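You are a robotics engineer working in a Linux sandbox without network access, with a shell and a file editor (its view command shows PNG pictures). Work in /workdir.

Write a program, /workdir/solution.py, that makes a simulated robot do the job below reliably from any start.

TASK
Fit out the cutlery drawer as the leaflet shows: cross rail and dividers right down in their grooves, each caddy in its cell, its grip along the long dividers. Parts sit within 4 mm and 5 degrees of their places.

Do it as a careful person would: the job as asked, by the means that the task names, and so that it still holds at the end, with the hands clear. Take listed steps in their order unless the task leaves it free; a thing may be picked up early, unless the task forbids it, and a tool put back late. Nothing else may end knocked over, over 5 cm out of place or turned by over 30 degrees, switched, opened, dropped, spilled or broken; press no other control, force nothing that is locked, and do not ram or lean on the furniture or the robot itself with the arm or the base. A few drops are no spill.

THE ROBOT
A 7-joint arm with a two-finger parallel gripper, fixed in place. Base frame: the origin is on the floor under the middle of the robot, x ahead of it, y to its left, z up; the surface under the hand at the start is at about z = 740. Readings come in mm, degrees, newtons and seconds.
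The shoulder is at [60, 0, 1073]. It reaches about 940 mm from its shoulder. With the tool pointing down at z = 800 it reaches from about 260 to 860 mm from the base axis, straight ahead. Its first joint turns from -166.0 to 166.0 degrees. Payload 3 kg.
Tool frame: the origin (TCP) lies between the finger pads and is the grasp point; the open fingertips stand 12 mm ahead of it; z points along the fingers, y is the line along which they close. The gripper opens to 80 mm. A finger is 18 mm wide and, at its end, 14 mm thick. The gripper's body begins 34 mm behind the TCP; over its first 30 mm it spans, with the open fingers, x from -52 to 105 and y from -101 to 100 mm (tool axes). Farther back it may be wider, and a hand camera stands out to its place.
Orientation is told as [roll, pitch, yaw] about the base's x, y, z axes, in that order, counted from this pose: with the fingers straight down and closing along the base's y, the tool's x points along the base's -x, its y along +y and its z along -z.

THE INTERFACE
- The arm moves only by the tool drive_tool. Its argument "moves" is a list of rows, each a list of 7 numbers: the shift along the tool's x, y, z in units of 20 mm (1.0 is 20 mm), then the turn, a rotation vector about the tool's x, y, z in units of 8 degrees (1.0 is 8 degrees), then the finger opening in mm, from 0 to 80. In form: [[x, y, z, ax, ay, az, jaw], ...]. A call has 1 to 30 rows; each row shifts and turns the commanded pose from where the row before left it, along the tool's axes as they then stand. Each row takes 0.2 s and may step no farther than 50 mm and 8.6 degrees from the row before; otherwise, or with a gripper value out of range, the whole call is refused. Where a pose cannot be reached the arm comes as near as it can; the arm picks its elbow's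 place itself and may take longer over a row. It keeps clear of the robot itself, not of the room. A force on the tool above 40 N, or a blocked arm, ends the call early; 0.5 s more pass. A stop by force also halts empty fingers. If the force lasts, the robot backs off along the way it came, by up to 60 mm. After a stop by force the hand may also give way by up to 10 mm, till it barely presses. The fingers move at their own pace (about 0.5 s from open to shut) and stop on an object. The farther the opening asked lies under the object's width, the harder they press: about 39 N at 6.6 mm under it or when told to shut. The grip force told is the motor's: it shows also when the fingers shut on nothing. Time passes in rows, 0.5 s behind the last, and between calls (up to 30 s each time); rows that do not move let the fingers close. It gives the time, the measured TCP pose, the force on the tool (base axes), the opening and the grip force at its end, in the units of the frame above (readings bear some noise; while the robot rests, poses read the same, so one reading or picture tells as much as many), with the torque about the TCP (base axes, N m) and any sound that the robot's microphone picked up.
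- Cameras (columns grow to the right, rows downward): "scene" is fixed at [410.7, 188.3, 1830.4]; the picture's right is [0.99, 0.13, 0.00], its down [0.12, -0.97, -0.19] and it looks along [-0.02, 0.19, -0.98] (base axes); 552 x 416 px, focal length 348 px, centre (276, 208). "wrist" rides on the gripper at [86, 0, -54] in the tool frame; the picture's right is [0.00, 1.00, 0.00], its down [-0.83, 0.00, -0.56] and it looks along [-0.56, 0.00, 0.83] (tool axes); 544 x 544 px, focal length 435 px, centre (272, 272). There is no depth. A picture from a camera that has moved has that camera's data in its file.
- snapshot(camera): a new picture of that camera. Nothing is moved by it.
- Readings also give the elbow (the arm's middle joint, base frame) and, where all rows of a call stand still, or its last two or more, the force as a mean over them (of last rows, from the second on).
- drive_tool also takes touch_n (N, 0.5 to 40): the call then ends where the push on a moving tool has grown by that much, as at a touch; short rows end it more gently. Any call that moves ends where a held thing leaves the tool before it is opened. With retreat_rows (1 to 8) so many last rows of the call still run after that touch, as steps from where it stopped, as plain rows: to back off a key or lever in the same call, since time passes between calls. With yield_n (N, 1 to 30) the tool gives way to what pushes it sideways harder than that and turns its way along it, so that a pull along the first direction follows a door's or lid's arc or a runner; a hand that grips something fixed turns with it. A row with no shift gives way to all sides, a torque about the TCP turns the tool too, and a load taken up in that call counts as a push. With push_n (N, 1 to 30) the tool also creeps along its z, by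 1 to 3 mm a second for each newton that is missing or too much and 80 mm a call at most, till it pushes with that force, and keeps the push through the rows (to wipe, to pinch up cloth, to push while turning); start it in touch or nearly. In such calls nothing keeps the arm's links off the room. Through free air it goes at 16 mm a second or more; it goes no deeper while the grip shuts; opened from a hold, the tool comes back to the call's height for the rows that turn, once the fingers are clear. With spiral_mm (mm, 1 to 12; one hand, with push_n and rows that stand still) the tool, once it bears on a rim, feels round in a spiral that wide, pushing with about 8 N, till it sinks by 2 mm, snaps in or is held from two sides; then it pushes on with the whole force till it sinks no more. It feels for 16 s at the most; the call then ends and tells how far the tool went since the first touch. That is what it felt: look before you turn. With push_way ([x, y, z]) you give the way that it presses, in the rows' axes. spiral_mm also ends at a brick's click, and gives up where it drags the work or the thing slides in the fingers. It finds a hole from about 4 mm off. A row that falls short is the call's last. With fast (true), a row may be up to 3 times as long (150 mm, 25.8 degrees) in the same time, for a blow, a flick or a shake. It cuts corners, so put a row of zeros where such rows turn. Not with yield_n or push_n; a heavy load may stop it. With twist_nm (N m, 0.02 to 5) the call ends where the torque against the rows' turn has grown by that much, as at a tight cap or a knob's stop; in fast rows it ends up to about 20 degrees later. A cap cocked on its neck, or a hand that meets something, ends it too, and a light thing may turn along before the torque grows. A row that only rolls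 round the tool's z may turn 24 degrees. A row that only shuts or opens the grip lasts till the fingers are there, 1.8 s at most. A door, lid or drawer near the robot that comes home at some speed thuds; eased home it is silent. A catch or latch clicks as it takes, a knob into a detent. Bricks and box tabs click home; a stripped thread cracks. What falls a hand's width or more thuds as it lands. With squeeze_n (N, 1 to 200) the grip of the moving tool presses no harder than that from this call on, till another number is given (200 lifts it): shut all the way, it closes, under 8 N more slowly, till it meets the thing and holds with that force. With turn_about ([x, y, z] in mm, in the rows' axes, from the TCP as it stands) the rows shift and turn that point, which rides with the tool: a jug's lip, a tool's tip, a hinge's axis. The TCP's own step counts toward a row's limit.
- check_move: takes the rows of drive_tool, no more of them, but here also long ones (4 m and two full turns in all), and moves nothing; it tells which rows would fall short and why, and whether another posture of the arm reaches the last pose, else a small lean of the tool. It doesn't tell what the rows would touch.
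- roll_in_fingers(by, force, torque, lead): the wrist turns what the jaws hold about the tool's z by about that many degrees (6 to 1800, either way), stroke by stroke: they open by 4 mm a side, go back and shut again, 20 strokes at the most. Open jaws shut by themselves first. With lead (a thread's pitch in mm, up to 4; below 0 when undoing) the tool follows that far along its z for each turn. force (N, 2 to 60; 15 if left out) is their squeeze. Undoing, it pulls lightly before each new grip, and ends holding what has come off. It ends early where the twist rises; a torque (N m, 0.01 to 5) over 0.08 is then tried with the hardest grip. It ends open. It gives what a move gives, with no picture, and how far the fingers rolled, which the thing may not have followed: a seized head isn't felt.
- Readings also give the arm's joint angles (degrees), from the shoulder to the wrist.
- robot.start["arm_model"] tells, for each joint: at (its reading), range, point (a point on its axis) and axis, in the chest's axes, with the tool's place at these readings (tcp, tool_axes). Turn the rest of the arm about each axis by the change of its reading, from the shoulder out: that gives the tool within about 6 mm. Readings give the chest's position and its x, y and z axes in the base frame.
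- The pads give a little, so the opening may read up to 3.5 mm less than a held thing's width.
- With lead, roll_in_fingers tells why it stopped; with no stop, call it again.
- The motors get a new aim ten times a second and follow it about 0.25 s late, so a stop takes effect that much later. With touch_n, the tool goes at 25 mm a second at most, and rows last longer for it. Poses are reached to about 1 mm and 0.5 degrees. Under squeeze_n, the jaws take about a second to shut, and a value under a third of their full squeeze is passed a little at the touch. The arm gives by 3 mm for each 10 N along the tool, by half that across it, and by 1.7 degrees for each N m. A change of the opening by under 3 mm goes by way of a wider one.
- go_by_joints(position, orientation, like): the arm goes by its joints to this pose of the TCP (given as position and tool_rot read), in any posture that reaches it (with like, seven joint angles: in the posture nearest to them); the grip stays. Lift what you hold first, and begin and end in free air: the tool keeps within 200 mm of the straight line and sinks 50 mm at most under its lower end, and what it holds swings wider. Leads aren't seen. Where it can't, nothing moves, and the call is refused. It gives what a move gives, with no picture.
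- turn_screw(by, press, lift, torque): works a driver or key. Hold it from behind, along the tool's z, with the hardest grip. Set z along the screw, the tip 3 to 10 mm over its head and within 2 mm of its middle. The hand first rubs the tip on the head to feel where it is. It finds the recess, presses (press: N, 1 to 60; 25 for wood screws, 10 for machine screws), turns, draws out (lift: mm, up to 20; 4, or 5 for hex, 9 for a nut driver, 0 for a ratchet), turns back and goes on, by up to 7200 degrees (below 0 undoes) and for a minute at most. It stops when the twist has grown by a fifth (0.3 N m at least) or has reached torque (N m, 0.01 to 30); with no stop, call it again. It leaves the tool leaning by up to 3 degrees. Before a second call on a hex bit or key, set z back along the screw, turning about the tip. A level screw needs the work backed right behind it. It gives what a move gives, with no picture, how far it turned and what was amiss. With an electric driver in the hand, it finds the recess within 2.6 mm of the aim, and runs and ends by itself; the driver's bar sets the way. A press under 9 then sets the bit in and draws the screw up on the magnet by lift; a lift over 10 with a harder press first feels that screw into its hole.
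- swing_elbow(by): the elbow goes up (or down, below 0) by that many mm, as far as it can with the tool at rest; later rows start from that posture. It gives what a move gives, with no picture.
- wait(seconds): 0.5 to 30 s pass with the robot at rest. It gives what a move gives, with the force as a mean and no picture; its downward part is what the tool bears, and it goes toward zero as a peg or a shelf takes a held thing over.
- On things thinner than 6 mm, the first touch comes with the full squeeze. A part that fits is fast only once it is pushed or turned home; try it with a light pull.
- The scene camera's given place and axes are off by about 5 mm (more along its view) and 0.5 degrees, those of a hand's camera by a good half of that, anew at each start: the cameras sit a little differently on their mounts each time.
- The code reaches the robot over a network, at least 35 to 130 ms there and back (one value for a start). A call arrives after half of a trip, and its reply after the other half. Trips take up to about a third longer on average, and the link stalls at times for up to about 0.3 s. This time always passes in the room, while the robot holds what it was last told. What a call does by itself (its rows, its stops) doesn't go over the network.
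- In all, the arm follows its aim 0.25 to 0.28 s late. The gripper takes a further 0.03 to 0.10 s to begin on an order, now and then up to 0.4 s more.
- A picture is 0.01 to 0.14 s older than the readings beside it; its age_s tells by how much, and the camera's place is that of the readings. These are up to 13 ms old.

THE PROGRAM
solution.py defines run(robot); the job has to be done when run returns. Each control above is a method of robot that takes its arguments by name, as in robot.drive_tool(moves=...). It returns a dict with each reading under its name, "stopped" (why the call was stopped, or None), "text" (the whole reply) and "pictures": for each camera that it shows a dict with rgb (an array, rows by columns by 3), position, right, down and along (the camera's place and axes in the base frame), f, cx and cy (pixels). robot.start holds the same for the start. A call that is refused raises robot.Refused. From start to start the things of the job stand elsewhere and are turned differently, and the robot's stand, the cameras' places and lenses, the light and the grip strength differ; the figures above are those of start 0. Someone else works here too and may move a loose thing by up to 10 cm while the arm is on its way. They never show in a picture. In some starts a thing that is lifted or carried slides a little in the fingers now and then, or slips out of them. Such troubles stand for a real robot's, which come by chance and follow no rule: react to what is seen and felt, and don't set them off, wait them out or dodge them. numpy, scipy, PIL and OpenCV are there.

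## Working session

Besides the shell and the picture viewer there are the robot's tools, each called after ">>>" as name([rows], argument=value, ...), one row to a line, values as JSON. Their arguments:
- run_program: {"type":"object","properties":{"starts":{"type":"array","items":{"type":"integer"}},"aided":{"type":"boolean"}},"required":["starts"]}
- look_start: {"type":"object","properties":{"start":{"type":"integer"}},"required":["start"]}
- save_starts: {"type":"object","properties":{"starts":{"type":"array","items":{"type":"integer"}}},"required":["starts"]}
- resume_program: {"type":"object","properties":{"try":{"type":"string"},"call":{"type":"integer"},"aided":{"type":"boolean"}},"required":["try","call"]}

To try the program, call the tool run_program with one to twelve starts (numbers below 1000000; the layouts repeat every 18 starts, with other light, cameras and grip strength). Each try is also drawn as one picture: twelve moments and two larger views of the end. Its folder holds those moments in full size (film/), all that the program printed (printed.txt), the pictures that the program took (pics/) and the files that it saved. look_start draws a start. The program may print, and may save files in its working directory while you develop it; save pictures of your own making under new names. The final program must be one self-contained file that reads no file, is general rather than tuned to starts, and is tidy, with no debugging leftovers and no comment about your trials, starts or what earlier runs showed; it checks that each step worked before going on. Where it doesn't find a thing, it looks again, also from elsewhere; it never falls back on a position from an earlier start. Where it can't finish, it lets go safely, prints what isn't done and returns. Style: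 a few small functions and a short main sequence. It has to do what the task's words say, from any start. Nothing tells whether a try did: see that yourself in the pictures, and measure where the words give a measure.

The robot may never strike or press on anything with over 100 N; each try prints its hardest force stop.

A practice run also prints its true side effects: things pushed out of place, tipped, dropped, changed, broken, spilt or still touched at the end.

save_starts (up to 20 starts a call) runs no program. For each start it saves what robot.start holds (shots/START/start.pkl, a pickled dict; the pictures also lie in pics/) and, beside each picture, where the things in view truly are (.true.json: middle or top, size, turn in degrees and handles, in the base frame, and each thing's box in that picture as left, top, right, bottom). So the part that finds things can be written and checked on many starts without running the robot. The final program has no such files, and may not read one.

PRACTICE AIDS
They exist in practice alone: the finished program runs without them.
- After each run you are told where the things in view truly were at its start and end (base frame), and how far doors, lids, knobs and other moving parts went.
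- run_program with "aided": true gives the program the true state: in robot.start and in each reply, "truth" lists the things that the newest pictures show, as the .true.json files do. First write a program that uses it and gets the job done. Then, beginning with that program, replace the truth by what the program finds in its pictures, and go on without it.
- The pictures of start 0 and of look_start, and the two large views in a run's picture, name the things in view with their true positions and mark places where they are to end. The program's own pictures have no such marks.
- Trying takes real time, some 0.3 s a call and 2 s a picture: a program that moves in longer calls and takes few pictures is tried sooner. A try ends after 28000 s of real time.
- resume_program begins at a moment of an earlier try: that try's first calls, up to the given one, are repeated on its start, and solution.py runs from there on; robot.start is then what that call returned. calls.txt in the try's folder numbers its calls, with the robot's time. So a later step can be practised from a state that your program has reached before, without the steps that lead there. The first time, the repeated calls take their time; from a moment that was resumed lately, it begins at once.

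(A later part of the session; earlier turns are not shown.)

View /workdir/pics/a.png

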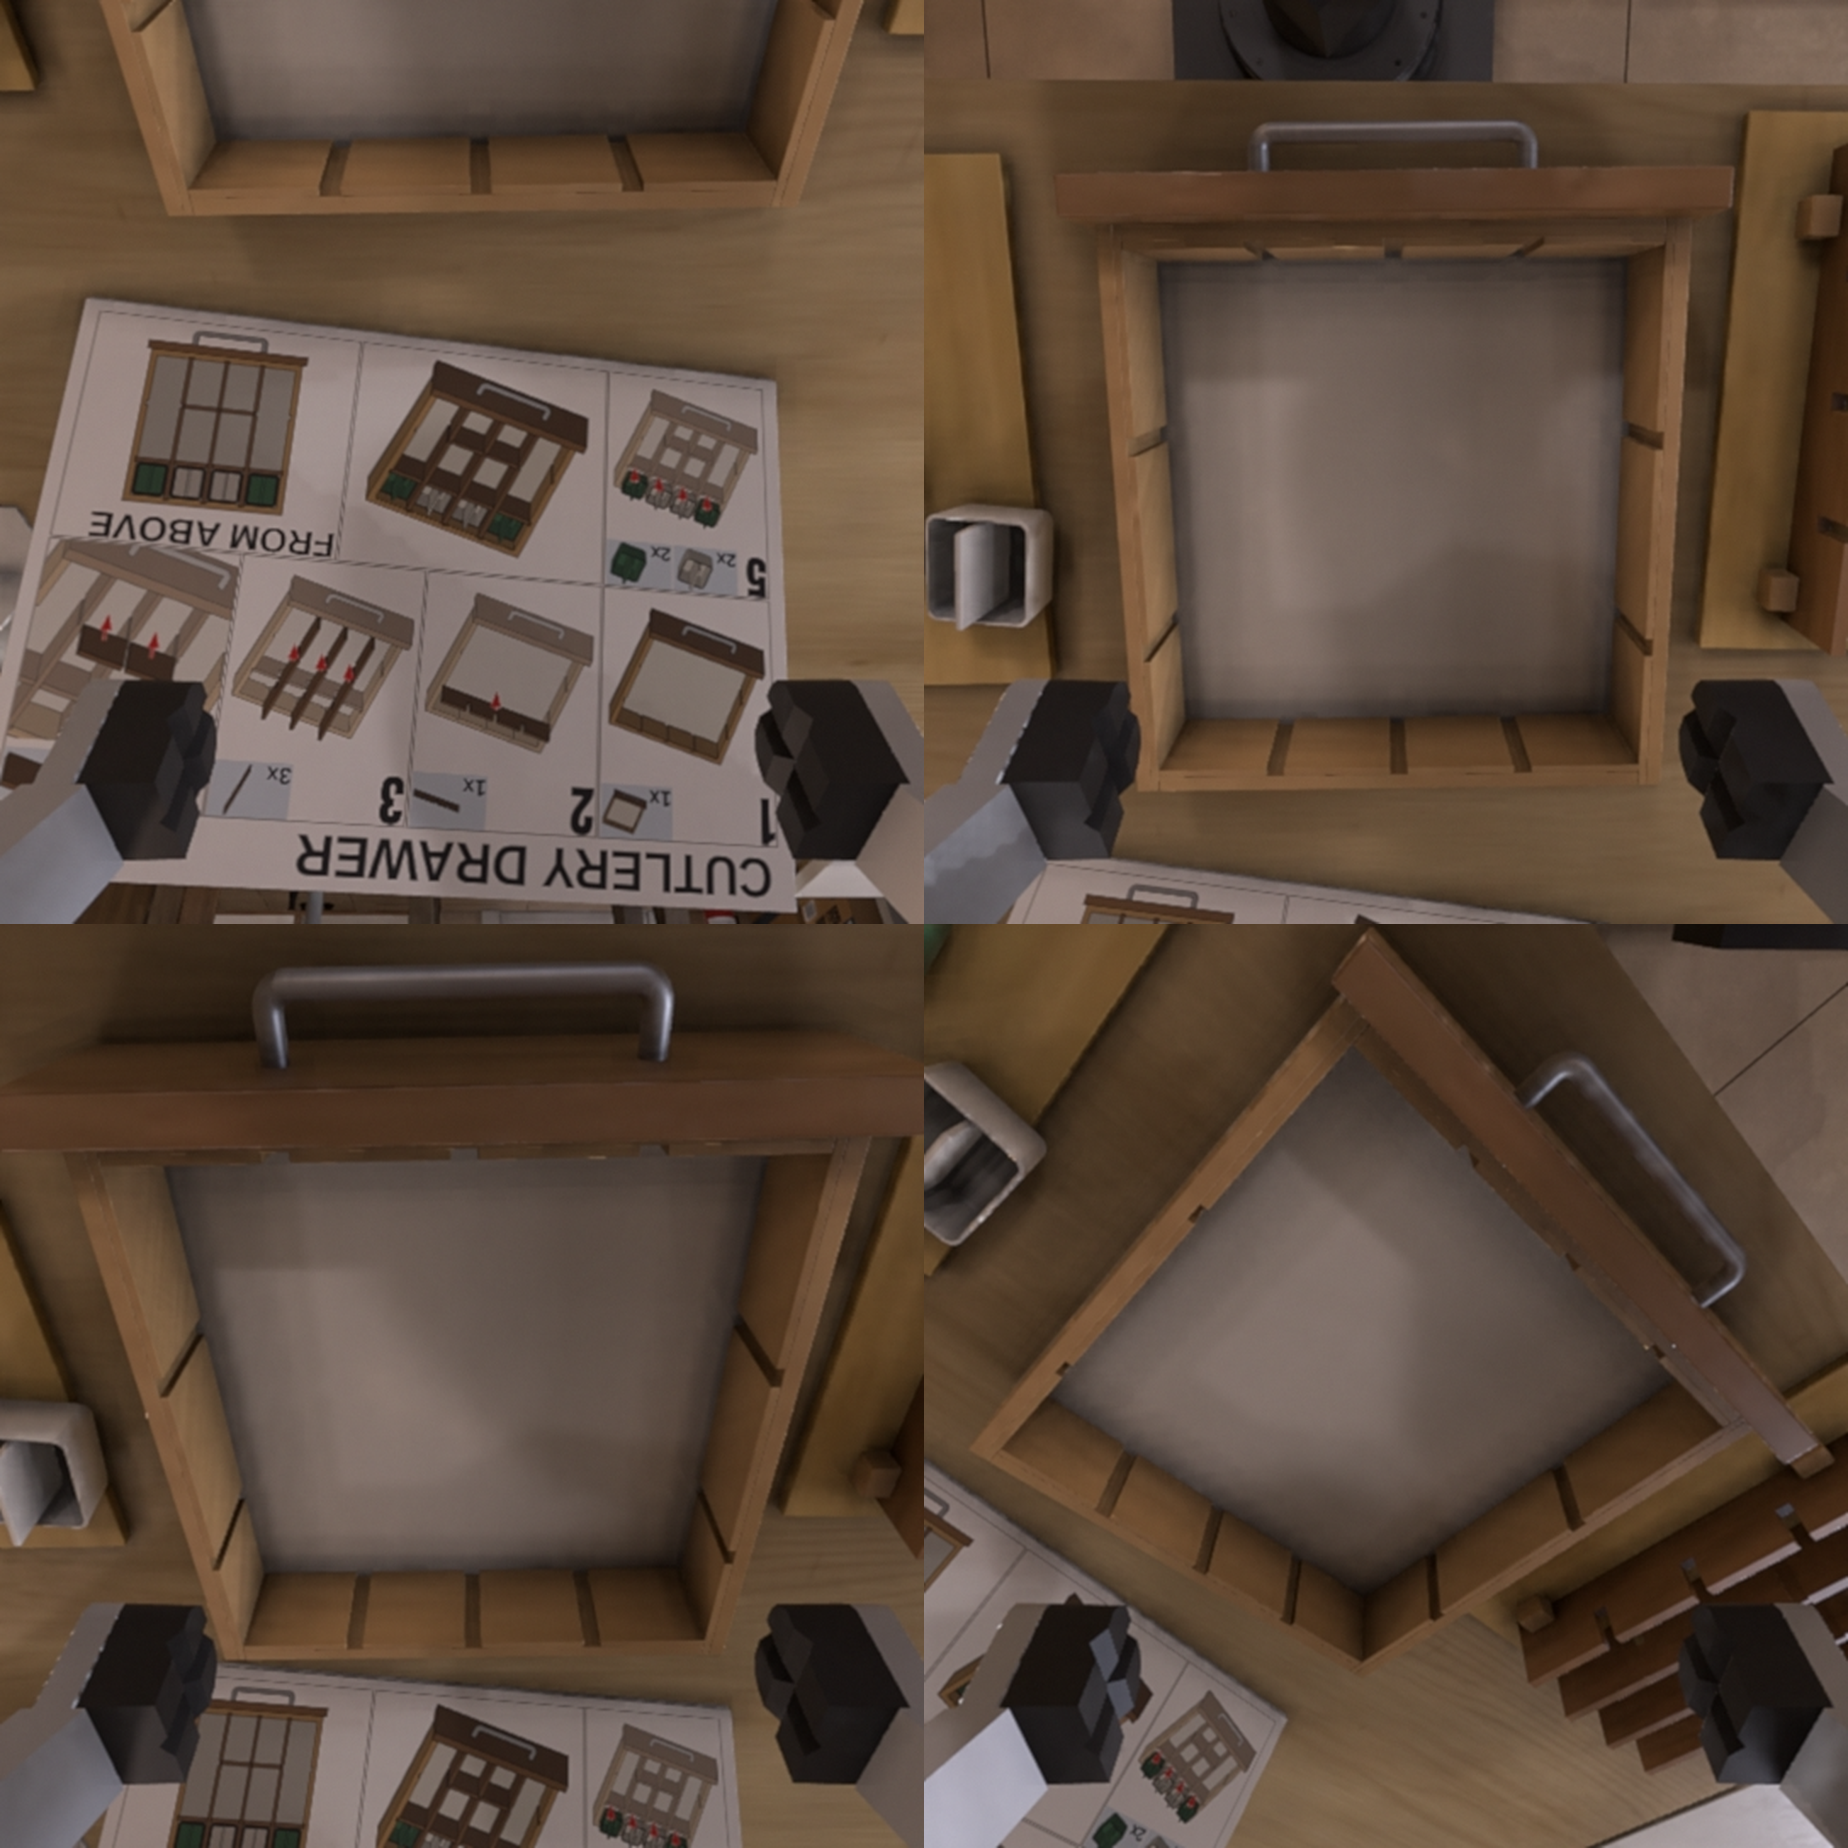

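View /workdir/pics/b.png

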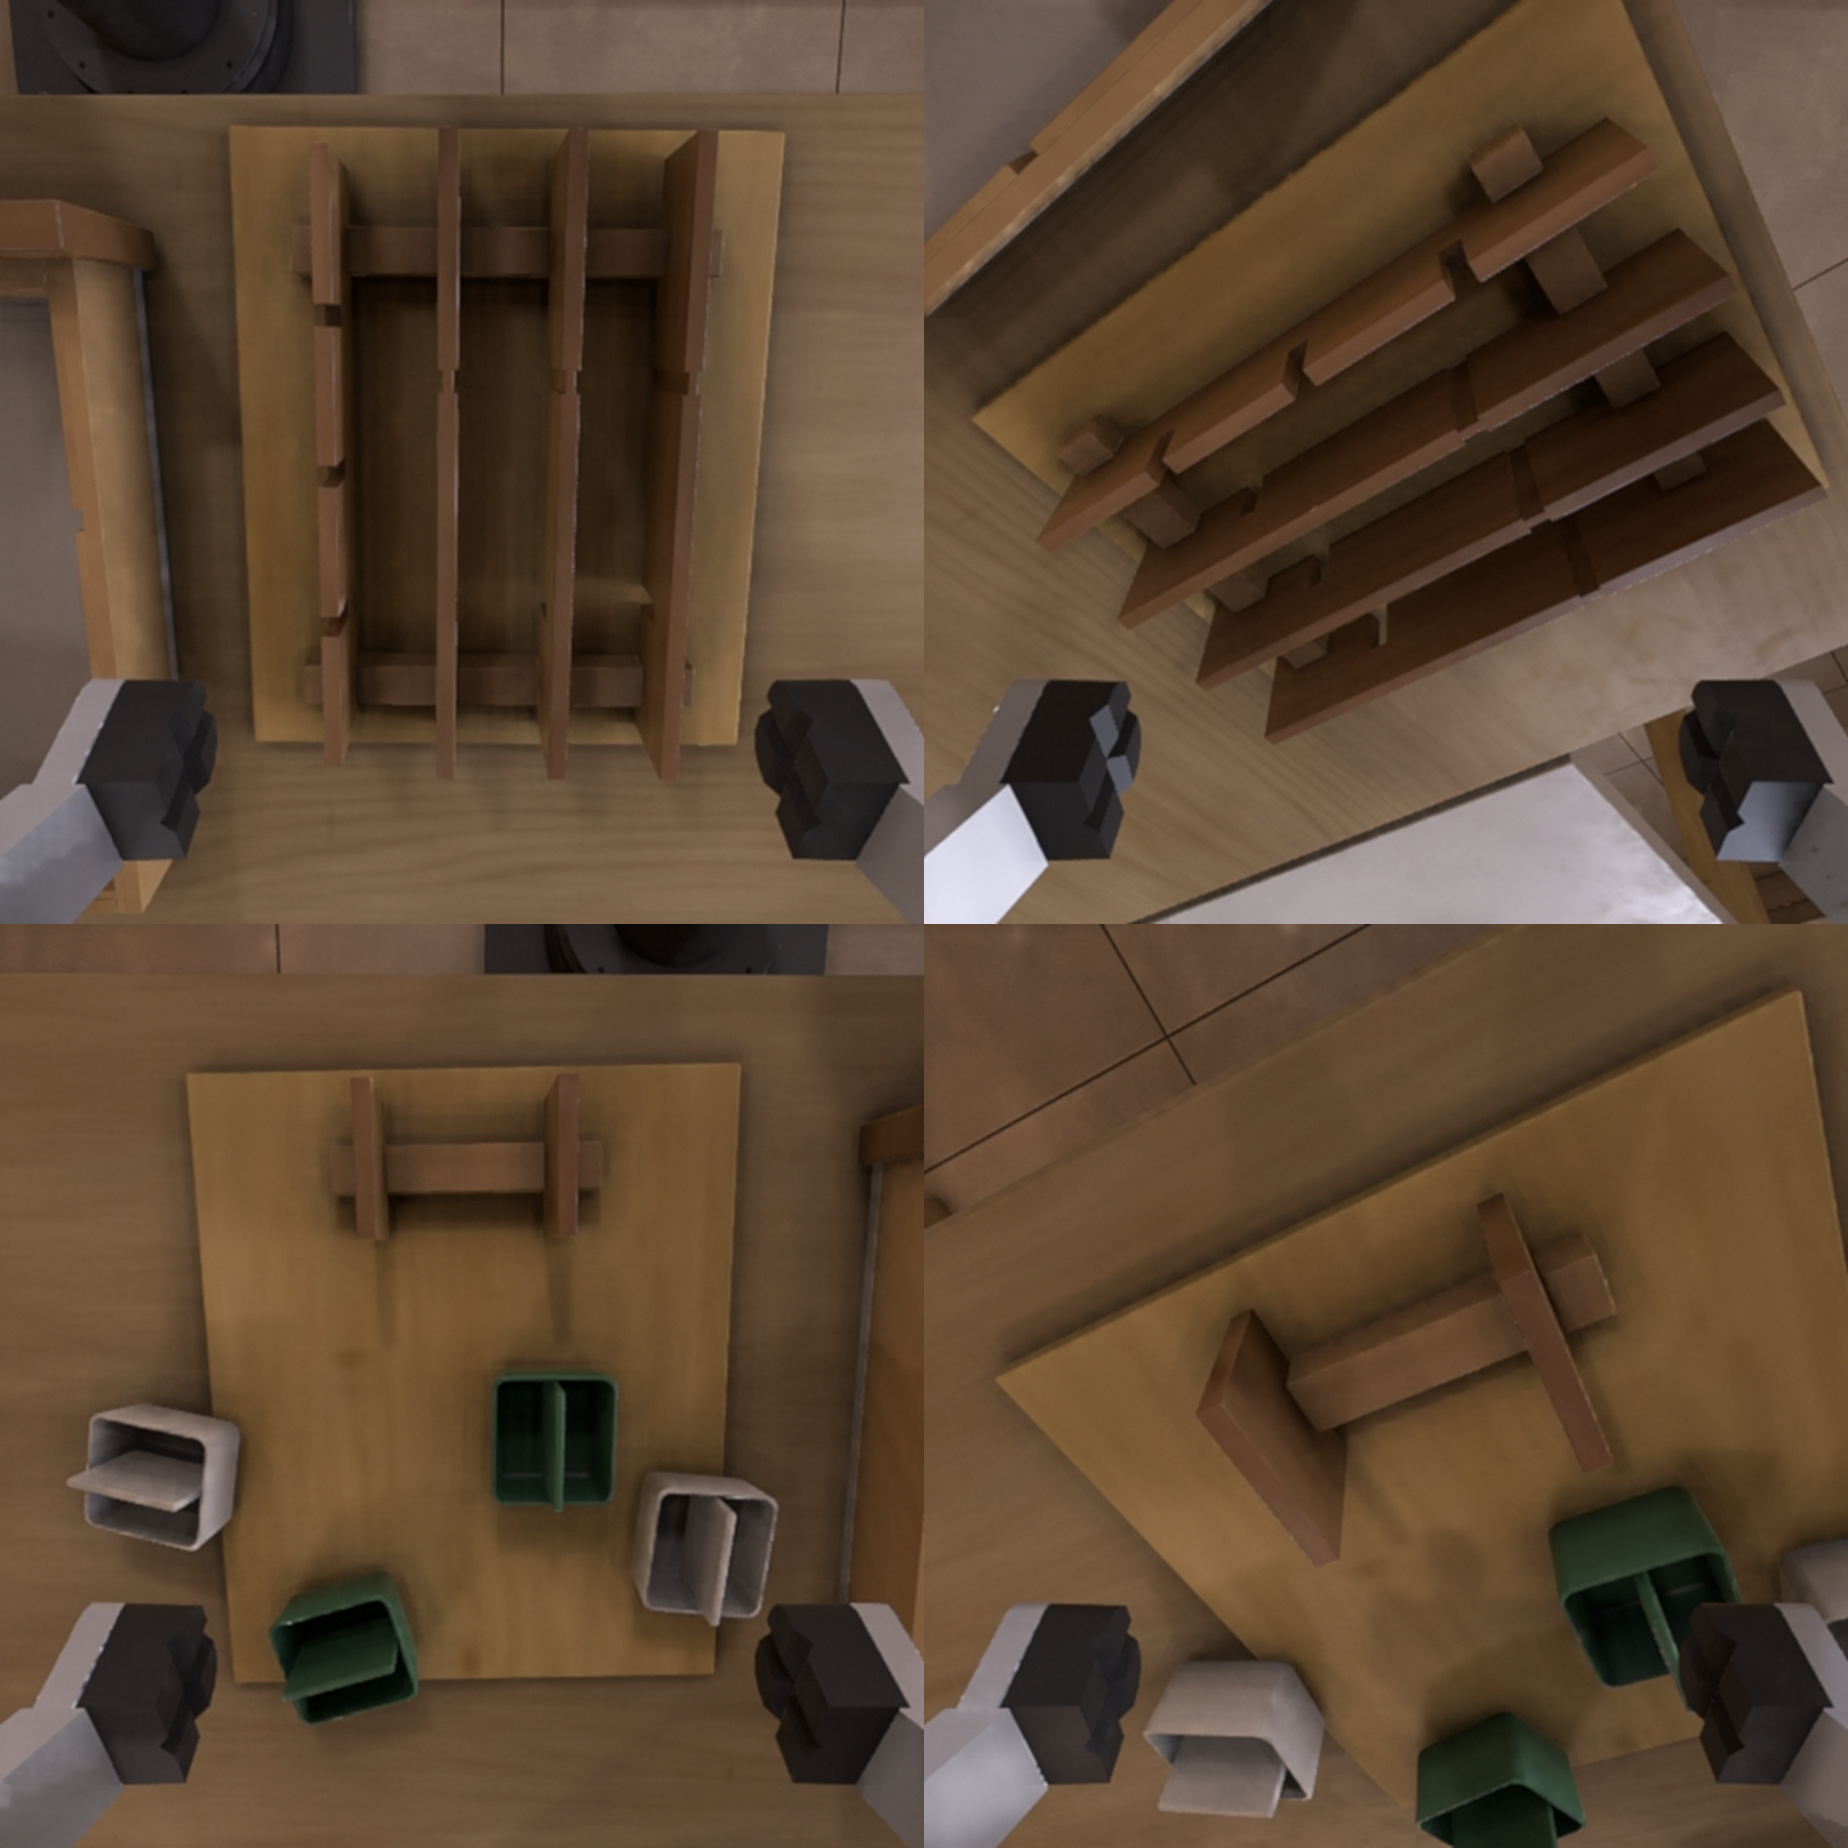

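```bash
cd /workdir; cat > dev/lib.py <<'E'
import numpy as np, json, cv2, glob, pickle
from PIL import Image
def load(path):
    d=json.load(open(path.replace('.png','.json')))
    for k in ('position','right','down','along'): d[k]=np.array(d[k])
    d['rgb']=np.array(Image.open(path).convert('RGB')); return d
def proj(c,P):
    q=(np.asarray(P,float)-c['position'])
    z=q@c['along']
    return np.stack([c['cx']+c['f']*(q@c['right'])/z,c['cy']+c['f']*(q@c['down'])/z],-1)
def ortho(c,O,ex,ey,xr,yr,s):
    xs=np.arange(xr[0],xr[1],1/s); ys=np.arange(yr[1],yr[0],-1/s)
    P=np.array(O)+xs[None,:,None]*np.array(ex)+ys[:,None,None]*np.array(ey)
    uv=proj(c,P).astype(np.float32)-0.5
    return cv2.remap(c['rgb'],uv[...,0],uv[...,1],cv2.INTER_CUBIC)
def grid(im,xr,yr,s,st=20):
    im=im.copy()
    for x in range(int(np.ceil(xr[0]/st))*st,int(xr[1]),st):
        u=int((x-xr[0])*s); cv2.line(im,(u,0),(u,8),(255,255,0),1); cv2.putText(im,str(x),(u-10,20),0,0.35,(255,255,0))
    for y in range(int(np.ceil(yr[0]/st))*st,int(yr[1]),st):
        v=int((yr[1]-y)*s); cv2.line(im,(0,v),(8,v),(255,255,0),1); cv2.putText(im,str(y),(10,v+3),0,0.35,(255,255,0))
    return im
def ray(c,u,v):
    d=c['along']+c['right']*(u-c['cx'])/c['f']+c['down']*(v-c['cy'])/c['f']; return d/np.linalg.norm(d)
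def tri(obs):
    A=np.zeros((3,3));b=np.zeros(3)
    for c,u,v in obs:
        d=ray(c,u,v);M=np.eye(3)-np.outer(d,d);A+=M;b+=M@c['position']
    return np.linalg.solve(A,b)
def frame(yaw):
    a=np.radians(yaw); return np.array([[np.cos(a),-np.sin(a),0],[np.sin(a),np.cos(a),0],[0,0,1]])
E
cat > dev/m1.py <<'E'
import sys; sys.path.insert(0,'dev')
from lib import *
P='runs/004_start4/pics/%03d_wrist.png'
c={k:load(P%k) for k in (3,14,17,28,21,24,31,35,38)}
F=frame(-44);O=np.array([299,410,0])
def T(*obs):
    p=tri([(c[k],u/1.7,v/1.7) for k,u,v in obs]); return p
def D(n,*obs): print(n,np.round(F.T@(T(*obs)-O),1))
D('back outer corner',(3,168,215),(14,1141-924,791),(17,227,1661-924),(28,972-924,1449-924))
D('back outer corner2',(3,797,204),(14,1659-924,784),(17,724,1650-924),(28,1360-924,1672-924))
D('back inner corner',(3,191,190),(14,1160-924,769),(17,247,1642-924))
D('back inner corner2',(3,775,180),(14,1637-924,762),(17,706,1637-924))
D('floor corner',(3,216,138),(14,1186-924,718),(17,263,1573-924),(28,1053-924,1396-924))
D('floor corner2',(3,749,132),(14,1609-924,711),(17,679,1564-924),(28,1366-924,1594-924))
D('front top outer',(14,1056-924,174),(28,1370-924,928-924))
D('front top inner',(14,1058-924,217),(28,1334-924,976-924))
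D('front top outer2',(14,1731-924,168),(28,1832-924,1450-924))
D('front top inner2',(14,1730-924,207),(28,1800-924,1470-924))
im=ortho(c[14],O+[0,0,810],F[:,0],F[:,1],(-160,160),(-190,190),3.4)
Image.fromarray(grid(im,(-160,160),(-190,190),3.4)).save('pics/a.png')
E
python3 dev/m1.py
```

```text
back outer corner [135.5 172.3 799.7]
back outer corner2 [-144.8  176.1  792.7]
back inner corner [125.5 164.4 794.4]
back inner corner2 [-131.5  163.2  795. ]
floor corner [121.4 155.3 752.9]
floor corner2 [-132.2  161.4  742.1]
front top outer [ 145.6 -139.6  815. ]
front top inner [ 145.  -121.2  817.4]
front top outer2 [-146.8 -137.9  830.5]
front top inner2 [-147.3 -121.9  830.7]
```

```bash
cd /workdir; cat > solution.py <<'E'
import numpy as np, pickle
from scipy.spatial.transform import Rotation as Rot
R0=np.diag([-1.,1,-1])
def rot_of(rpy): return Rot.from_euler('xyz',rpy,degrees=True).as_matrix()@R0
class Arm:
    def __init__(s,robot):
        s.r=robot; s.take(robot.start); s.jaw=80; s.cp=s.p.copy(); s.cR=s.R.copy()
    def take(s,o):
        s.o=o; s.p=np.array(o['position']); s.R=rot_of(o['tool_rot']); return o
    def go(s,p,R,jaw=None,step=45,still=0,**kw):
        if jaw is not None: s.jaw=jaw
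        rv=Rot.from_matrix(s.cR.T@R).as_rotvec()
        n=int(max(1,np.ceil(np.linalg.norm(p-s.cp)/step),np.ceil(np.degrees(np.linalg.norm(rv))/8)))
        rows=[];Rk=s.cR
        for k in range(n):
            rows.append([*(Rk.T@(p-s.cp)/n/20),*(np.degrees(rv)/n/8),s.jaw])
            Rk=Rk@Rot.from_rotvec(rv/n).as_matrix()
        rows+=[[0]*6+[s.jaw]]*still
        for i in range(0,len(rows),30):
            o=s.take(s.r.drive_tool(moves=[[float(v) for v in r] for r in rows[i:i+30]],**kw))
        s.cp,s.cR=p,R
        print('go',np.round(p,1),'err',np.round(s.p-p,1),np.round(np.degrees(Rot.from_matrix(s.R@R.T).as_rotvec()),2),o['stopped'],o['ft_force'])
        return o
CAM=np.array([86,0,-54.]);
LOG=[]
def look(arm,target,yaw,dist,elev,roll=0):
    pitch=elev-55.8
    R=Rot.from_euler('z',yaw,degrees=True).as_matrix()@Rot.from_euler('y',pitch,degrees=True).as_matrix()@R0
    al=R@np.array([-0.562,0,0.827])
    c=np.array(target)-al*dist
    arm.go(c-R@CAM,R,still=3)
    o=arm.r.snapshot(camera='wrist'); c=o['pictures']['wrist']
    A=np.array([c['right'],c['down'],c['along']]).T
    print('   cam in tool',np.round(arm.R.T@(c['position']-arm.p),2),np.round((arm.R.T@A).ravel(),4))
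    LOG.append((c,arm.p,arm.R))
    return o
def run(robot):
    arm=Arm(robot)
    T={}
    for t in robot.start['truth']['things'] if isinstance(robot.start['truth'],dict) else robot.start['truth']:
        T.setdefault(t['name'],[]).append(t)
    D=np.array(T['cutlery drawer box'][0]['centre'])
    u=np.array([.707,.707,0]); v=np.array([-.707,.707,0])
    look(arm,D+u*20,45,380,85)
    p,R=arm.cp,arm.cR
    for k in range(3): arm.go(p,R,still=2)
    for k in range(6): arm.go(arm.cp+[0.3,0,0],R,still=2)
    for k in range(6): arm.go(arm.cp+[0,0,0],Rot.from_euler('z',0.15,degrees=True).as_matrix()@arm.cR,still=2)
    for yaw in (135,90,0,-45,-90,-135): look(arm,D+u*20,yaw,380,75)
    look(arm,D+u*20,-45,300,56)
    look(arm,D+u*20,45,300,56)
    look(arm,D+u*20,135,300,56)
    Rk=T['notched cross rail'][0]['centre']+v*75
    for yaw,el in ((135,60),(90,70),(45,85),(-45,60)): look(arm,Rk,yaw,320,el)
    look(arm,D+u*20,45,380,85)
    for k in (0,1):
      for yaw,el in ((0,60),(60,85),(120,60)): look(arm,T['green caddy' if k else 'white caddy'][k-1]['centre'],yaw,220,el)
    pickle.dump(LOG,open('log.pkl','wb'))
E
```

```text
(no output)
```

>>> run_program(starts=[4], aided=true)

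```text
start 4: the program ran to its end; ended at 85 s after 57 calls; force stops 0; side effects: none; picture: runs/005_start4/film.png
truly, at the start (base frame, mm): cutlery drawer box middle [299.0, 410.0, 782.0], turned -44.0 degrees; notched cross rail middle [109.0, 551.0, 774.0], turned 44.0 degrees; long divider middle [4.0, 658.0, 774.0], turned 44.0 degrees; long divider middle [39.0, 622.0, 774.0], turned 44.0 degrees; long divider middle [74.0, 586.0, 774.0], turned 44.0 degrees; short divider middle [425.0, 121.0, 774.0], turned 46.0 degrees; short divider middle [483.0, 66.0, 774.0], turned 46.0 degrees; green caddy middle [511.0, 206.0, 775.0], turned 135.0 degrees; white caddy middle [654.0, 91.0, 772.0], turned 36.0 degrees; white caddy middle [497.0, 294.0, 775.0], turned -50.0 degrees; green caddy middle [653.0, 213.0, 775.0], turned 62.0 degrees; cutlery drawer parts board middle [527.0, 169.0, 752.0], turned -44.0 degrees
truly, at the end (base frame, mm): cutlery drawer box middle [299.0, 410.0, 782.0], turned -44.0 degrees; notched cross rail middle [109.0, 551.0, 774.0], turned 44.0 degrees; long divider middle [4.0, 658.0, 774.0], turned 44.0 degrees; long divider middle [39.0, 622.0, 774.0], turned 44.0 degrees; long divider middle [74.0, 586.0, 774.0], turned 44.0 degrees; short divider middle [425.0, 121.0, 774.0], turned 46.0 degrees; short divider middle [483.0, 66.0, 774.0], turned 46.0 degrees; green caddy middle [511.0, 206.0, 775.0], turned 135.0 degrees; white caddy middle [497.0, 294.0, 775.0], turned -50.0 degrees; green caddy middle [653.0, 213.0, 775.0], turned 62.0 degrees; cutlery drawer parts board middle [527.0, 169.0, 752.0], turned -44.0 degrees; cutlery drawer leaflet middle [586.0, 657.0, 873.0], turned -53.0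 degrees
.000e-04 -8.272e-01 -5.619e-01  1.000e+00 -6.000e-04  1.600e-03
 -1.700e-03 -5.620e-01  8.271e-01]
go [  56.   564.7 1001.2] err [ -35.6 -172.1    0.4] [ 0.13 -0.06 35.02] None [-0.2, 0.0, -0.5]
   cam in tool [ 87.03  -0.3  -54.23] [ 1.000e-04 -8.278e-01 -5.612e-01  1.000e+00  4.000e-04 -4.000e-04
  5.000e-04 -5.611e-01  8.277e-01]
go [  70.7  618.8 1003.7] err [ -68.1 -172.8   -0.9] [ 0.1  -0.25 34.9 ] None [0.1, 0.8, -0.8]
   cam in tool [ 86.87  -0.6  -54.18] [ 1.000e-04 -8.282e-01 -5.604e-01  1.000e+00  5.000e-04 -5.000e-04
  5.000e-04 -5.605e-01  8.281e-01]
go [7.000e-01 6.593e+02 9.909e+02] err [ -78.6 -220.7   -0.9] [ 0.14  0.04 34.69] None [-0.4, 0.5, -0.4]
   cam in tool [ 85.76  -0.37 -54.52] [ 3.0000e-04 -8.2700e-01 -5.6230e-01  1.0001e+00  1.2000e-03 -1.3000e-03
  1.7000e-03 -5.6230e-01  8.2700e-01]
go [ 324.2  435.2 1071.4] err [-7.5  1.3 -0.1] [ 2.200e-01 -2.000e-02  3.465e+01] None [0.1, 0.6, -0.1]
   cam in tool [ 86.75  -0.66 -54.48] [-2.000e-04 -8.273e-01 -5.617e-01  1.000e+00  4.000e-04 -8.000e-04
  8.000e-04 -5.618e-01  8.273e-01]
go [468.8 294.  905.4] err [ 45.8 110.4   0.2] [1.000e-01 3.000e-02 3.469e+01] None [-0.1, -0.2, -0.1]
   cam in tool [ 85.88  -0.3  -54.66] [ 0.0011 -0.8275 -0.5615  1.      0.0023 -0.0013  0.0024 -0.5615  0.8275]
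go [511.8 319.6 905. ] err [ 23.3 131.7  -1.1] [ 0.08 -0.11 34.65] None [-0.2, -0.1, -0.1]
   cam in tool [ 86.78  -0.53 -54.35] [ 2.0000e-04 -8.2760e-01 -5.6140e-01  1.0001e+00  1.0000e-03 -1.2000e-03
  1.7000e-03 -5.6150e-01  8.2750e-01]
go [511.1 269.6 905.4] err [ 52.2 139.6  -0.9] [ 1.000e-02 -1.400e-01  3.461e+01] None [-0.5, -0.5, 0.7]
   cam in tool [ 86.92   0.11 -54.74] [ 6.000e-04 -8.278e-01 -5.608e-01  1.000e+00 -1.000e-04  1.200e-03
 -1.000e-03 -5.609e-01  8.279e-01]
go [482.8 206.  905.4] err [ 92.9 135.1  -0.3] [ 0.25 -0.13 34.69] None [0.5, -0.5, 0.8]
   cam in tool [ 85.95  -0.47 -54.34] [ 8.0000e-04 -8.2720e-01 -5.6200e-01  1.0001e+00  1.9000e-03 -1.5000e-03
  2.2000e-03 -5.6200e-01  8.2720e-01]
go [525.8 231.6 905. ] err [ 70.5 154.7  -0. ] [ 0.18 -0.13 34.65] None [0.2, -0.4, 0.3]
   cam in tool [ 86.63  -0.34 -54.43] [-4.0000e-04 -8.2770e-01 -5.6100e-01  1.0001e+00  0.0000e+00 -7.0000e-04
  6.0000e-04 -5.6110e-01  8.2770e-01]
go [525.1 181.6 905.4] err [ 99.  164.   -0.3] [-1.000e-02  1.400e-01  3.479e+01] None [0.1, 0.0, -0.1]
   cam in tool [ 8.689e+01  5.000e-02 -5.473e+01] [ 1.200e-03 -8.273e-01 -5.617e-01  9.999e-01  8.000e-04  1.100e-03
 -5.000e-04 -5.618e-01  8.273e-01]
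```

```bash
cd /workdir; grep -a '^go' runs/005_start4/printed.txt | head -26; ls runs/005_start4
```

```text
go [ 324.2  435.2 1071.4] err [ 0.8  0.1 -0.4] [ 0.11  0.26 -0.05] None [0.3, -0.3, 0.1]
go [ 324.2  435.2 1071.4] err [ 0.8  0.1 -0.3] [0.05 0.19 0.  ] None [0.4, -0.4, 0.9]
go [ 324.2  435.2 1071.4] err [ 0.8  0.1 -0.4] [0.05 0.19 0.  ] None [0.1, 0.5, -0.7]
go [ 324.2  435.2 1071.4] err [ 0.8  0.1 -0.4] [0.05 0.19 0.  ] None [0.6, -0.2, -0.9]
go [ 324.5  435.2 1071.4] err [ 0.5  0.1 -0.4] [0.05 0.19 0.  ] None [-0.4, 0.4, -0.2]
go [ 324.8  435.2 1071.4] err [ 0.2  0.1 -0.4] [0.05 0.19 0.  ] None [0.7, -0.9, 0.3]
go [ 325.1  435.2 1071.4] err [-0.1  0.1 -0.4] [0.05 0.19 0.  ] None [0.5, -0.4, 0.3]
go [ 325.4  435.2 1071.4] err [-0.4  0.1 -0.4] [0.05 0.19 0.  ] None [0.0, 0.0, 0.4]
go [ 325.7  435.2 1071.4] err [-0.7  0.1 -0.4] [0.05 0.19 0.  ] None [1.0, 0.0, 0.6]
go [ 326.   435.2 1071.4] err [-0.3  0.  -0.5] [0.05 0.19 0.  ] None [0.0, -0.1, -0.3]
go [ 326.   435.2 1071.4] err [-0.3  0.  -0.5] [ 0.05  0.19 -0.15] None [-0.9, -0.3, 0.2]
go [ 326.   435.2 1071.4] err [-0.3  0.  -0.5] [ 0.05  0.19 -0.3 ] None [0.1, -0.3, 0.7]
go [ 326.   435.2 1071.4] err [-0.3  0.1 -0.5] [0.05 0.19 0.05] None [-0.2, -0.2, 0.5]
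go [ 326.   435.2 1071.4] err [-0.3  0.1 -0.5] [ 0.05  0.19 -0.1 ] None [-0.5, 0.6, 0.0]
go [ 326.   435.2 1071.4] err [-0.3  0.1 -0.5] [ 0.05  0.19 -0.25] None [-0.1, 0.2, -0.2]
go [ 326.   435.2 1071.4] err [-0.3  0.1 -0.5] [0.05 0.19 0.1 ] None [0.2, -1.2, 0.3]
go [ 337.8  399.5 1069.7] err [-0.6 -0.9 -0.8] [-0.13  0.13 -0.07] None [0.7, 0.8, -0.4]
go [ 313.1  389.3 1069.7] err [-0.3  0.7 -0.5] [ 0.   -0.09  0.13] None [0.2, 0.4, 0.2]
go [ 278.3  424.1 1069.7] err [0.3 1.  0.1] [ 0.09  0.1  -0.03] None [-1.3, 1.2, -0.1]
go [ 288.5  448.8 1069.7] err [ 0.4  0.8 -0.7] [-0.13  0.13  0.17] None [-0.1, -0.5, -0.8]
go [ 313.1  459.  1069.7] err [-0.6 -0.1  0.2] [ 0.   -0.19  0.13] None [0.2, -0.3, 0.7]
go [ 337.8  448.8 1069.7] err [-19.2   8.    0.4] [ 0.05 -0.13 34.77] None [-0.6, -0.2, 0.4]
go [255.2 482.1 976.4] err [-23.7 -45.   -0.4] [ 0.14  0.27 34.6 ] None [0.3, 0.6, 0.0]
go [255.2 366.2 976.4] err [ 41.9 -24.3   0.1] [ 0.14  0.04 34.8 ] None [0.4, 0.0, 0.1]
go [371.1 366.2 976.4] err [22.2 41.7 -0.1] [-0.04  0.14 34.5 ] None [0.8, -0.3, -0.1]
go [111.2 548.8 990.9] err [ -35.8 -138.    -0.5] [ 0.23 -0.   34.81] None [0.4, -0.1, -0.8]
calls.txt
film
film.png
log.pkl
pics
printed.txt
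solution.py
```

```bash
cd /workdir; cat > dev/m2.py <<'E'
import sys; sys.path.insert(0,'dev')
from lib import *
from scipy.spatial.transform import Rotation as Rot
np.set_printoptions(suppress=True,linewidth=200)
L=pickle.load(open('runs/005_start4/log.pkl','rb'))
R0=np.diag([-1.,1,-1]);CAM=np.array([86,0,-54.])
D=np.array([299,410,782.]);u=np.array([.707,.707,0])
A0=np.array([[0,1,0],[-.8275,0,-.5615],[-.5615,0,.8275]]).T
for (c,p,R),(yaw,dist,elev) in zip(L,[(45,380,85)]+[(y,380,75) for y in (135,90,0,-45,-90)]):
    Rc=Rot.from_euler('z',yaw,degrees=True).as_matrix()@Rot.from_euler('y',elev-55.8,degrees=True).as_matrix()@R0
    pc=D+u*20-Rc@np.array([-0.562,0,0.827])*dist-Rc@CAM
    A=np.array([c['right'],c['down'],c['along']]).T
    print('cmd',np.round(Rc.T@(c['position']-pc),2),np.round(np.degrees(Rot.from_matrix(Rc.T@A@A0.T).as_rotvec()),2),'  meas',np.round(R.T@(c['position']-p),2),np.round(np.degrees(Rot.from_matrix(R.T@A@A0.T).as_rotvec()),2))
for c,p,R in L[6:]:
    A=np.array([c['right'],c['down'],c['along']]).T
    print('  meas',np.round(R.T@(c['position']-p),2),np.round(np.degrees(Rot.from_matrix(R.T@A@A0.T).as_rotvec()),2))
E
python3 dev/m2.py
```

```text
cmd [ 85.2   -1.48 -54.66] [-0.11  0.1  -0.1 ]   meas [ 86.08  -0.62 -54.56] [ 0.14 -0.   -0.01]
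cmd [ 86.86   0.2  -53.16] [-0.27 -0.   -0.03]   meas [ 86.95  -0.66 -54.01] [-0.07 -0.   -0.03]
cmd [ 85.75  -0.26 -53.86] [ 0.18 -0.   -0.16]   meas [ 86.62  -0.58 -54.12] [ 0.05 -0.   -0.06]
cmd [ 85.41   0.86 -54.72] [0.01 0.03 0.01]   meas [ 85.8   -0.01 -54.4 ] [ 0.11 -0.07  0.01]
cmd [ 85.92   1.   -53.7 ] [ 0.25 -0.16 -0.16]   meas [ 85.91   0.06 -54.48] [ 0.02 -0.16 -0.06]
cmd [ 85.78  -0.84 -54.8 ] [-0.18 -0.15 -0.25]   meas [ 85.83   0.21 -54.61] [-0.04 -0.15 -0.06]
  meas [ 85.98   0.42 -54.44] [-0.05 -0.11 -0.05]
  meas [ 85.63  -0.28 -54.35] [ 0.07 -0.15 -0.05]
  meas [ 86.37  -0.39 -54.65] [ 0.04  0.03 -0.03]
  meas [ 87.06   0.15 -54.55] [-0.09 -0.05 -0.04]
  meas [ 86.87   0.06 -54.43] [-0.1  -0.03 -0.03]
  meas [ 87.03  -0.3  -54.23] [ 0.03  0.03 -0.01]
  meas [ 86.87  -0.6  -54.18] [ 0.03  0.07 -0.01]
  meas [ 85.76  -0.37 -54.52] [ 0.1  -0.05 -0.02]
  meas [ 86.75  -0.66 -54.48] [ 0.05 -0.02  0.01]
  meas [ 85.88  -0.3  -54.66] [ 0.14  0.   -0.06]
  meas [ 86.78  -0.53 -54.35] [ 0.09  0.01 -0.01]
  meas [ 86.92   0.11 -54.74] [-0.06  0.04 -0.04]
  meas [ 85.95  -0.47 -54.34] [ 0.13 -0.03 -0.04]
  meas [ 86.63  -0.34 -54.43] [0.03 0.03 0.02]
  meas [ 86.89   0.05 -54.73] [-0.03 -0.02 -0.07]
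```

```bash
cd /workdir; python3 - <<'E'
s=open('solution.py').read()
s=s[:s.index("    look(arm,D+u*20,45,380,85)")]+'''    look(arm,D+u*100,45,200,56)
    p,R=arm.cp,arm.cR
    out=[]
    def rec():
        c=robot.snapshot(camera='wrist')['pictures']['wrist']; out.append((c,arm.p,arm.R,arm.cp,arm.cR))
    rec()
    for k in [1]*8+[-1]*8: arm.go(arm.cp+v*0.3*k,R,still=2); rec()
    for k in [1]*5+[-1]*5: arm.go(arm.cp+[0,0,0],Rot.from_euler('z',0.15*k,degrees=True).as_matrix()@arm.cR,still=2); rec()
    for k in [1,-1,1,-1]: arm.go(arm.cp+[0,0,5*k],R,still=2); rec()
    pickle.dump(out,open('log.pkl','wb'))
'''
open('solution.py','w').write(s)
E
```

```text
(no output)
```

>>> run_program(starts=[4], aided=true)

```text
start 4: the program ran to its end; ended at 43 s after 63 calls; force stops 0; side effects: none; picture: runs/006_start4/film.png
truly, at the start (base frame, mm): cutlery drawer box middle [299.0, 410.0, 782.0], turned -44.0 degrees; notched cross rail middle [109.0, 551.0, 774.0], turned 44.0 degrees; long divider middle [4.0, 658.0, 774.0], turned 44.0 degrees; long divider middle [39.0, 622.0, 774.0], turned 44.0 degrees; long divider middle [74.0, 586.0, 774.0], turned 44.0 degrees; short divider middle [425.0, 121.0, 774.0], turned 46.0 degrees; short divider middle [483.0, 66.0, 774.0], turned 46.0 degrees; green caddy middle [511.0, 206.0, 775.0], turned 135.0 degrees; white caddy middle [654.0, 91.0, 772.0], turned 36.0 degrees; white caddy middle [497.0, 294.0, 775.0], turned -50.0 degrees; green caddy middle [653.0, 213.0, 775.0], turned 62.0 degrees; cutlery drawer parts board middle [527.0, 169.0, 752.0], turned -44.0 degrees
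truly, at the end (base frame, mm): cutlery drawer box middle [299.0, 410.0, 782.0], turned -44.0 degrees; notched cross rail middle [109.0, 551.0, 774.0], turned 44.0 degrees; long divider middle [4.0, 658.0, 774.0], turned 44.0 degrees; long divider middle [39.0, 622.0, 774.0], turned 44.0 degrees; long divider middle [74.0, 586.0, 774.0], turned 44.0 degrees; green caddy middle [511.0, 206.0, 775.0], turned 135.0 degrees; white caddy middle [654.0, 91.0, 772.0], turned 36.0 degrees; white caddy middle [497.0, 294.0, 775.0], turned -50.0 degrees; green caddy middle [653.0, 213.0, 775.0], turned 62.0 degrees; cutlery drawer leaflet middle [586.0, 657.0, 873.0], turned -53.0 degrees; cutlery drawer parts board middle [57.0, 604.0, 752.0], turned -46.0 degrees; cutlery drawer parts board middle [527.0, 169.0, 752.0], turned -44.0 degrees
 -0.2]
go [350.9 462.7 893.5] err [ 0.3 -0.1  0.1] [ 0.07  0.07 -0.2 ] None [0.0, 0.6, -0.2]
go [350.7 462.9 893.5] err [ 0.5 -0.3  0.1] [ 0.07  0.07 -0.2 ] None [0.1, -0.4, 0.4]
go [350.5 463.2 893.5] err [-0.1  0.6 -0.3] [ 0.07  0.07 -0.2 ] None [0.3, -0.7, -0.4]
go [350.2 463.4 893.5] err [ 0.2  0.5 -0.3] [ 0.07  0.07 -0.2 ] None [0.0, 0.4, -0.5]
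go [350.  463.6 893.5] err [ 0.4  0.3 -0.3] [ 0.07  0.07 -0.2 ] None [0.0, 0.6, -0.5]
go [349.8 463.8 893.5] err [-0.6  0.   0. ] [ 0.07  0.07 -0.2 ] None [-0.1, -0.3, 0.0]
go [349.6 464.  893.5] err [-0.4 -0.2 -0.1] [ 0.07  0.07 -0.2 ] None [0.0, -0.3, -0.4]
go [349.8 463.8 893.5] err [-0.6  0.  -0.1] [ 0.07  0.07 -0.2 ] None [0.5, -0.3, -0.2]
go [350.  463.6 893.5] err [ 0.3  0.1 -0.1] [ 0.07  0.07 -0.2 ] None [-0.1, -0.6, 1.2]
go [350.2 463.4 893.5] err [ 0.1  0.4 -0.1] [ 0.07  0.07 -0.2 ] None [0.0, 0.0, -0.3]
go [350.5 463.2 893.5] err [-0.2  0.6 -0.1] [ 0.07  0.07 -0.2 ] None [0.2, -1.2, 0.3]
go [350.7 462.9 893.5] err [-0.8 -0.3  0. ] [ 0.07  0.07 -0.2 ] None [-0.4, 0.1, 0.0]
go [350.9 462.7 893.5] err [-1. -0.  0.] [ 0.07  0.07 -0.2 ] None [0.2, 0.7, -1.2]
go [351.1 462.5 893.5] err [ 0.2  0.1 -0.5] [ 0.07  0.07 -0.2 ] None [0.0, -0.7, 0.0]
go [351.3 462.3 893.5] err [-0.   0.3 -0.5] [ 0.07  0.07 -0.2 ] None [-0.5, 0.4, 0.1]
go [351.3 462.3 893.5] err [-0.   0.3 -0.5] [0.07 0.07 0.15] None [-0.1, -0.8, 0.3]
go [351.3 462.3 893.5] err [-0.   0.3 -0.5] [ 0.07  0.07 -0.  ] None [-0.8, -0.4, -0.3]
go [351.3 462.3 893.5] err [-1.2  0.3 -0.3] [ 0.07  0.07 -0.15] None [-0.7, -0.8, -0.5]
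go [351.3 462.3 893.5] err [-1.1  0.3 -0.3] [ 0.07  0.07 -0.3 ] None [0.1, 1.2, -0.3]
go [351.3 462.3 893.5] err [ 0.1  0.5 -0.3] [0.07 0.07 0.05] None [-0.5, -0.2, 0.3]
go [351.3 462.3 893.5] err [ 0.2  0.5 -0.3] [0.07 0.07 0.2 ] None [0.4, -0.9, -0.8]
go [351.3 462.3 893.5] err [-0.2 -0.8 -0.5] [ 0.07  0.07 -0.15] None [-0.1, -0.5, -0.8]
go [351.3 462.3 893.5] err [-0.2 -0.8 -0.5] [ 0.07  0.07 -0.  ] None [-0.2, 0.8, -0.6]
go [351.3 462.3 893.5] err [-0.2 -0.8 -0.5] [0.07 0.07 0.15] None [-0.3, -0.3, 0.0]
go [351.3 462.3 893.5] err [-0.2 -0.8 -0.5] [0.07 0.07 0.3 ] None [-0.1, 0.2, -0.2]
go [351.3 462.3 898.5] err [-0.2 -0.6  0.1] [ 0.14 -0.   -0.2 ] None [0.4, -0.2, -0.2]
go [351.3 462.3 893.5] err [ 0.1  0.2 -0.8] [ 0.07  0.07 -0.2 ] None [0.0, -0.2, 1.0]
go [351.3 462.3 898.5] err [-0.   0.3 -0.9] [ 0.14 -0.   -0.2 ] None [0.0, 0.5, 0.2]
go [351.3 462.3 893.5] err [-0.   0.3 -0.2] [ 0.07  0.07 -0.2 ] None [0.3, 0.3, -0.5]
```

```bash
cd /workdir; cat > dev/m3.py <<'E'
import sys; sys.path.insert(0,'dev')
from lib import *
from scipy.spatial.transform import Rotation as Rot
np.set_printoptions(suppress=True,linewidth=200)
L=pickle.load(open('runs/006_start4/log.pkl','rb'))
c0,p0,R0,cp0,cR0=L[0]
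F=frame(45)
def O(c): return cv2.cvtColor(ortho(c,[299+110,410+110,796],F[:,0],F[:,1],(-60,40),(-90,90),3),cv2.COLOR_RGB2GRAY).astype(np.float32)
g0=O(c0); Image.fromarray(g0.astype(np.uint8)).save('pics/a.png')
for c,p,R,cp,cR in L[1:]:
    W=np.eye(2,3,dtype=np.float32)
    _,W=cv2.findTransformECC(g0,O(c),W,cv2.MOTION_EUCLIDEAN,(3,100,1e-6),None,5)
    sh=(W@[150,270,1]-[150,270])/3
    A=np.array([c['right'],c['down'],c['along']]).T;A0=np.array([c0['right'],c0['down'],c0['along']]).T
    f=lambda a:np.round(F.T@a,2)
    print('cmd',f(cp-cp0),'read',f(p-p0),'cam',f(c['position']-c0['position']),'yaw cmd/read/cam',np.round([np.degrees(Rot.from_matrix(x).as_rotvec()[2]) for x in (cR@cR0.T,R@R0.T,A@A0.T)],2),'resid',np.round(sh,2),round(np.degrees(W[1,0]),2))
E
python3 dev/m3.py
```

```text
cmd [-0.   0.3  0. ] read [0.07 1.2  0.2 ] cam [-0.    1.41  0.2 ] yaw cmd/read/cam [0. 0. 0.] resid [ 0.05 -0.31] -0.05
cmd [-0.   0.6  0. ] read [0.07 1.2  0.2 ] cam [-0.    1.41  0.2 ] yaw cmd/read/cam [0. 0. 0.] resid [ 0.05 -0.32] -0.06
cmd [-0.   0.9  0. ] read [0.07 1.2  0.2 ] cam [-0.    1.41  0.2 ] yaw cmd/read/cam [0. 0. 0.] resid [ 0.03 -0.32] -0.06
cmd [-0.   1.2  0. ] read [ 0.35  2.62 -0.2 ] cam [-0.07  2.9   0.1 ] yaw cmd/read/cam [ 0.  0. -0.] resid [-0.26 -0.52] 0.02
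cmd [-0.   1.5  0. ] read [ 0.42  2.69 -0.2 ] cam [-0.    2.83  0.1 ] yaw cmd/read/cam [ 0.  0. -0.] resid [-0.23 -0.44] 0.01
cmd [-0.   1.8  0. ] read [ 0.42  2.69 -0.2 ] cam [-0.    2.83  0.1 ] yaw cmd/read/cam [ 0.  0. -0.] resid [-0.22 -0.44] 0.01
cmd [-0.   2.1  0. ] read [-0.49  3.46  0.1 ] cam [-0.57  3.82  0.1 ] yaw cmd/read/cam [0.   0.   0.01] resid [-0.3  -0.87] 0.16
cmd [-0.   2.4  0. ] read [-0.49  3.46  0.  ] cam [-0.57  3.82  0.1 ] yaw cmd/read/cam [0.   0.   0.01] resid [-0.29 -0.87] 0.18
cmd [-0.   2.1  0. ] read [-0.49  3.46  0.  ] cam [-0.49  3.75  0.1 ] yaw cmd/read/cam [0.   0.   0.01] resid [-0.22 -0.82] 0.18
cmd [-0.   1.8  0. ] read [0.21 2.62 0.  ] cam [0.07 2.9  0.1 ] yaw cmd/read/cam [ 0.  0. -0.] resid [-0.11 -0.54] 0.02
cmd [-0.   1.5  0. ] read [0.28 2.69 0.  ] cam [0.14 2.83 0.1 ] yaw cmd/read/cam [ 0.    0.   -0.01] resid [-0.06 -0.48] 0.03
cmd [-0.   1.2  0. ] read [0.28 2.69 0.  ] cam [0.14 2.83 0.1 ] yaw cmd/read/cam [ 0.  0. -0.] resid [-0.07 -0.47] 0.03
cmd [-0.   0.9  0. ] read [-0.85  2.12  0.1 ] cam [-0.57  2.26  0.1 ] yaw cmd/read/cam [0. 0. 0.] resid [-0.16 -0.61] 0.1
cmd [-0.   0.6  0. ] read [-0.78  2.19  0.1 ] cam [-0.57  2.26  0.1 ] yaw cmd/read/cam [0. 0. 0.] resid [-0.17 -0.61] 0.09
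cmd [-0.   0.3  0. ] read [ 0.14  1.13 -0.4 ] cam [-0.07  1.2  -0.2 ] yaw cmd/read/cam [0.   0.   0.01] resid [-0.24 -0.26] 0.02
cmd [0. 0. 0.] read [ 0.14  1.13 -0.4 ] cam [-0.07  1.2  -0.3 ] yaw cmd/read/cam [0.   0.   0.01] resid [-0.33 -0.28] 0.03
cmd [0. 0. 0.] read [ 0.14  1.13 -0.4 ] cam [-0.07  0.49 -0.2 ] yaw cmd/read/cam [0.15 0.5  0.48] resid [-0.21 -0.2 ] -0.07
cmd [0. 0. 0.] read [ 0.14  1.13 -0.4 ] cam [-0.07  0.49 -0.2 ] yaw cmd/read/cam [0.3  0.5  0.49] resid [-0.19 -0.19] -0.09
cmd [0. 0. 0.] read [-0.71  1.98 -0.2 ] cam [-0.78  1.48 -0.2 ] yaw cmd/read/cam [0.45 0.5  0.48] resid [-0.33 -0.54] 0.04
cmd [0. 0. 0.] read [-0.64  1.91 -0.2 ] cam [-0.78  1.48 -0.3 ] yaw cmd/read/cam [0.6  0.5  0.49] resid [-0.39 -0.56] 0.06
cmd [0. 0. 0.] read [ 0.35  1.2  -0.2 ] cam [-0.07 -0.35 -0.2 ] yaw cmd/read/cam [0.75 1.   0.99] resid [-0.18 -0.02] -0.15
cmd [0. 0. 0.] read [ 0.42  1.13 -0.2 ] cam [-0.07 -0.35 -0.2 ] yaw cmd/read/cam [0.6  1.   0.99] resid [-0.2  -0.01] -0.15
cmd [0. 0. 0.] read [-0.78  0.49 -0.4 ] cam [-0.64 -0.07 -0.2 ] yaw cmd/read/cam [0.45 0.5  0.49] resid [-0.13 -0.32] -0.03
cmd [0. 0. 0.] read [-0.78  0.49 -0.4 ] cam [-0.71 -0.14 -0.3 ] yaw cmd/read/cam [0.3 0.5 0.5] resid [-0.27 -0.27] -0.01
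cmd [0. 0. 0.] read [-0.78  0.49 -0.4 ] cam [-0.71 -0.14 -0.3 ] yaw cmd/read/cam [0.15 0.5  0.5 ] resid [-0.29 -0.28] -0.01
cmd [0. 0. 0.] read [-0.78  0.49 -0.4 ] cam [-0.71 -0.14 -0.3 ] yaw cmd/read/cam [0.  0.5 0.5] resid [-0.29 -0.27] -0.01
cmd [0. 0. 5.] read [-0.64  0.64  5.2 ] cam [-0.78  0.78  5.3 ] yaw cmd/read/cam [0.   0.   0.02] resid [ 0.64 -0.14] -0.32
cmd [0. 0. 0.] read [ 0.14  0.99 -0.7 ] cam [-0.07  1.06 -0.8 ] yaw cmd/read/cam [0.   0.   0.03] resid [-0.29 -0.33] 0.13
cmd [0. 0. 5.] read [0.14 1.13 4.2 ] cam [0.14 1.27 4.2 ] yaw cmd/read/cam [0.   0.   0.01] resid [ 0.55 -0.14] -0.27
cmd [0. 0. 0.] read [ 0.14  1.13 -0.1 ] cam [-0.    1.27 -0.2 ] yaw cmd/read/cam [0.   0.   0.01] resid [-0.14 -0.44] -0.01
```

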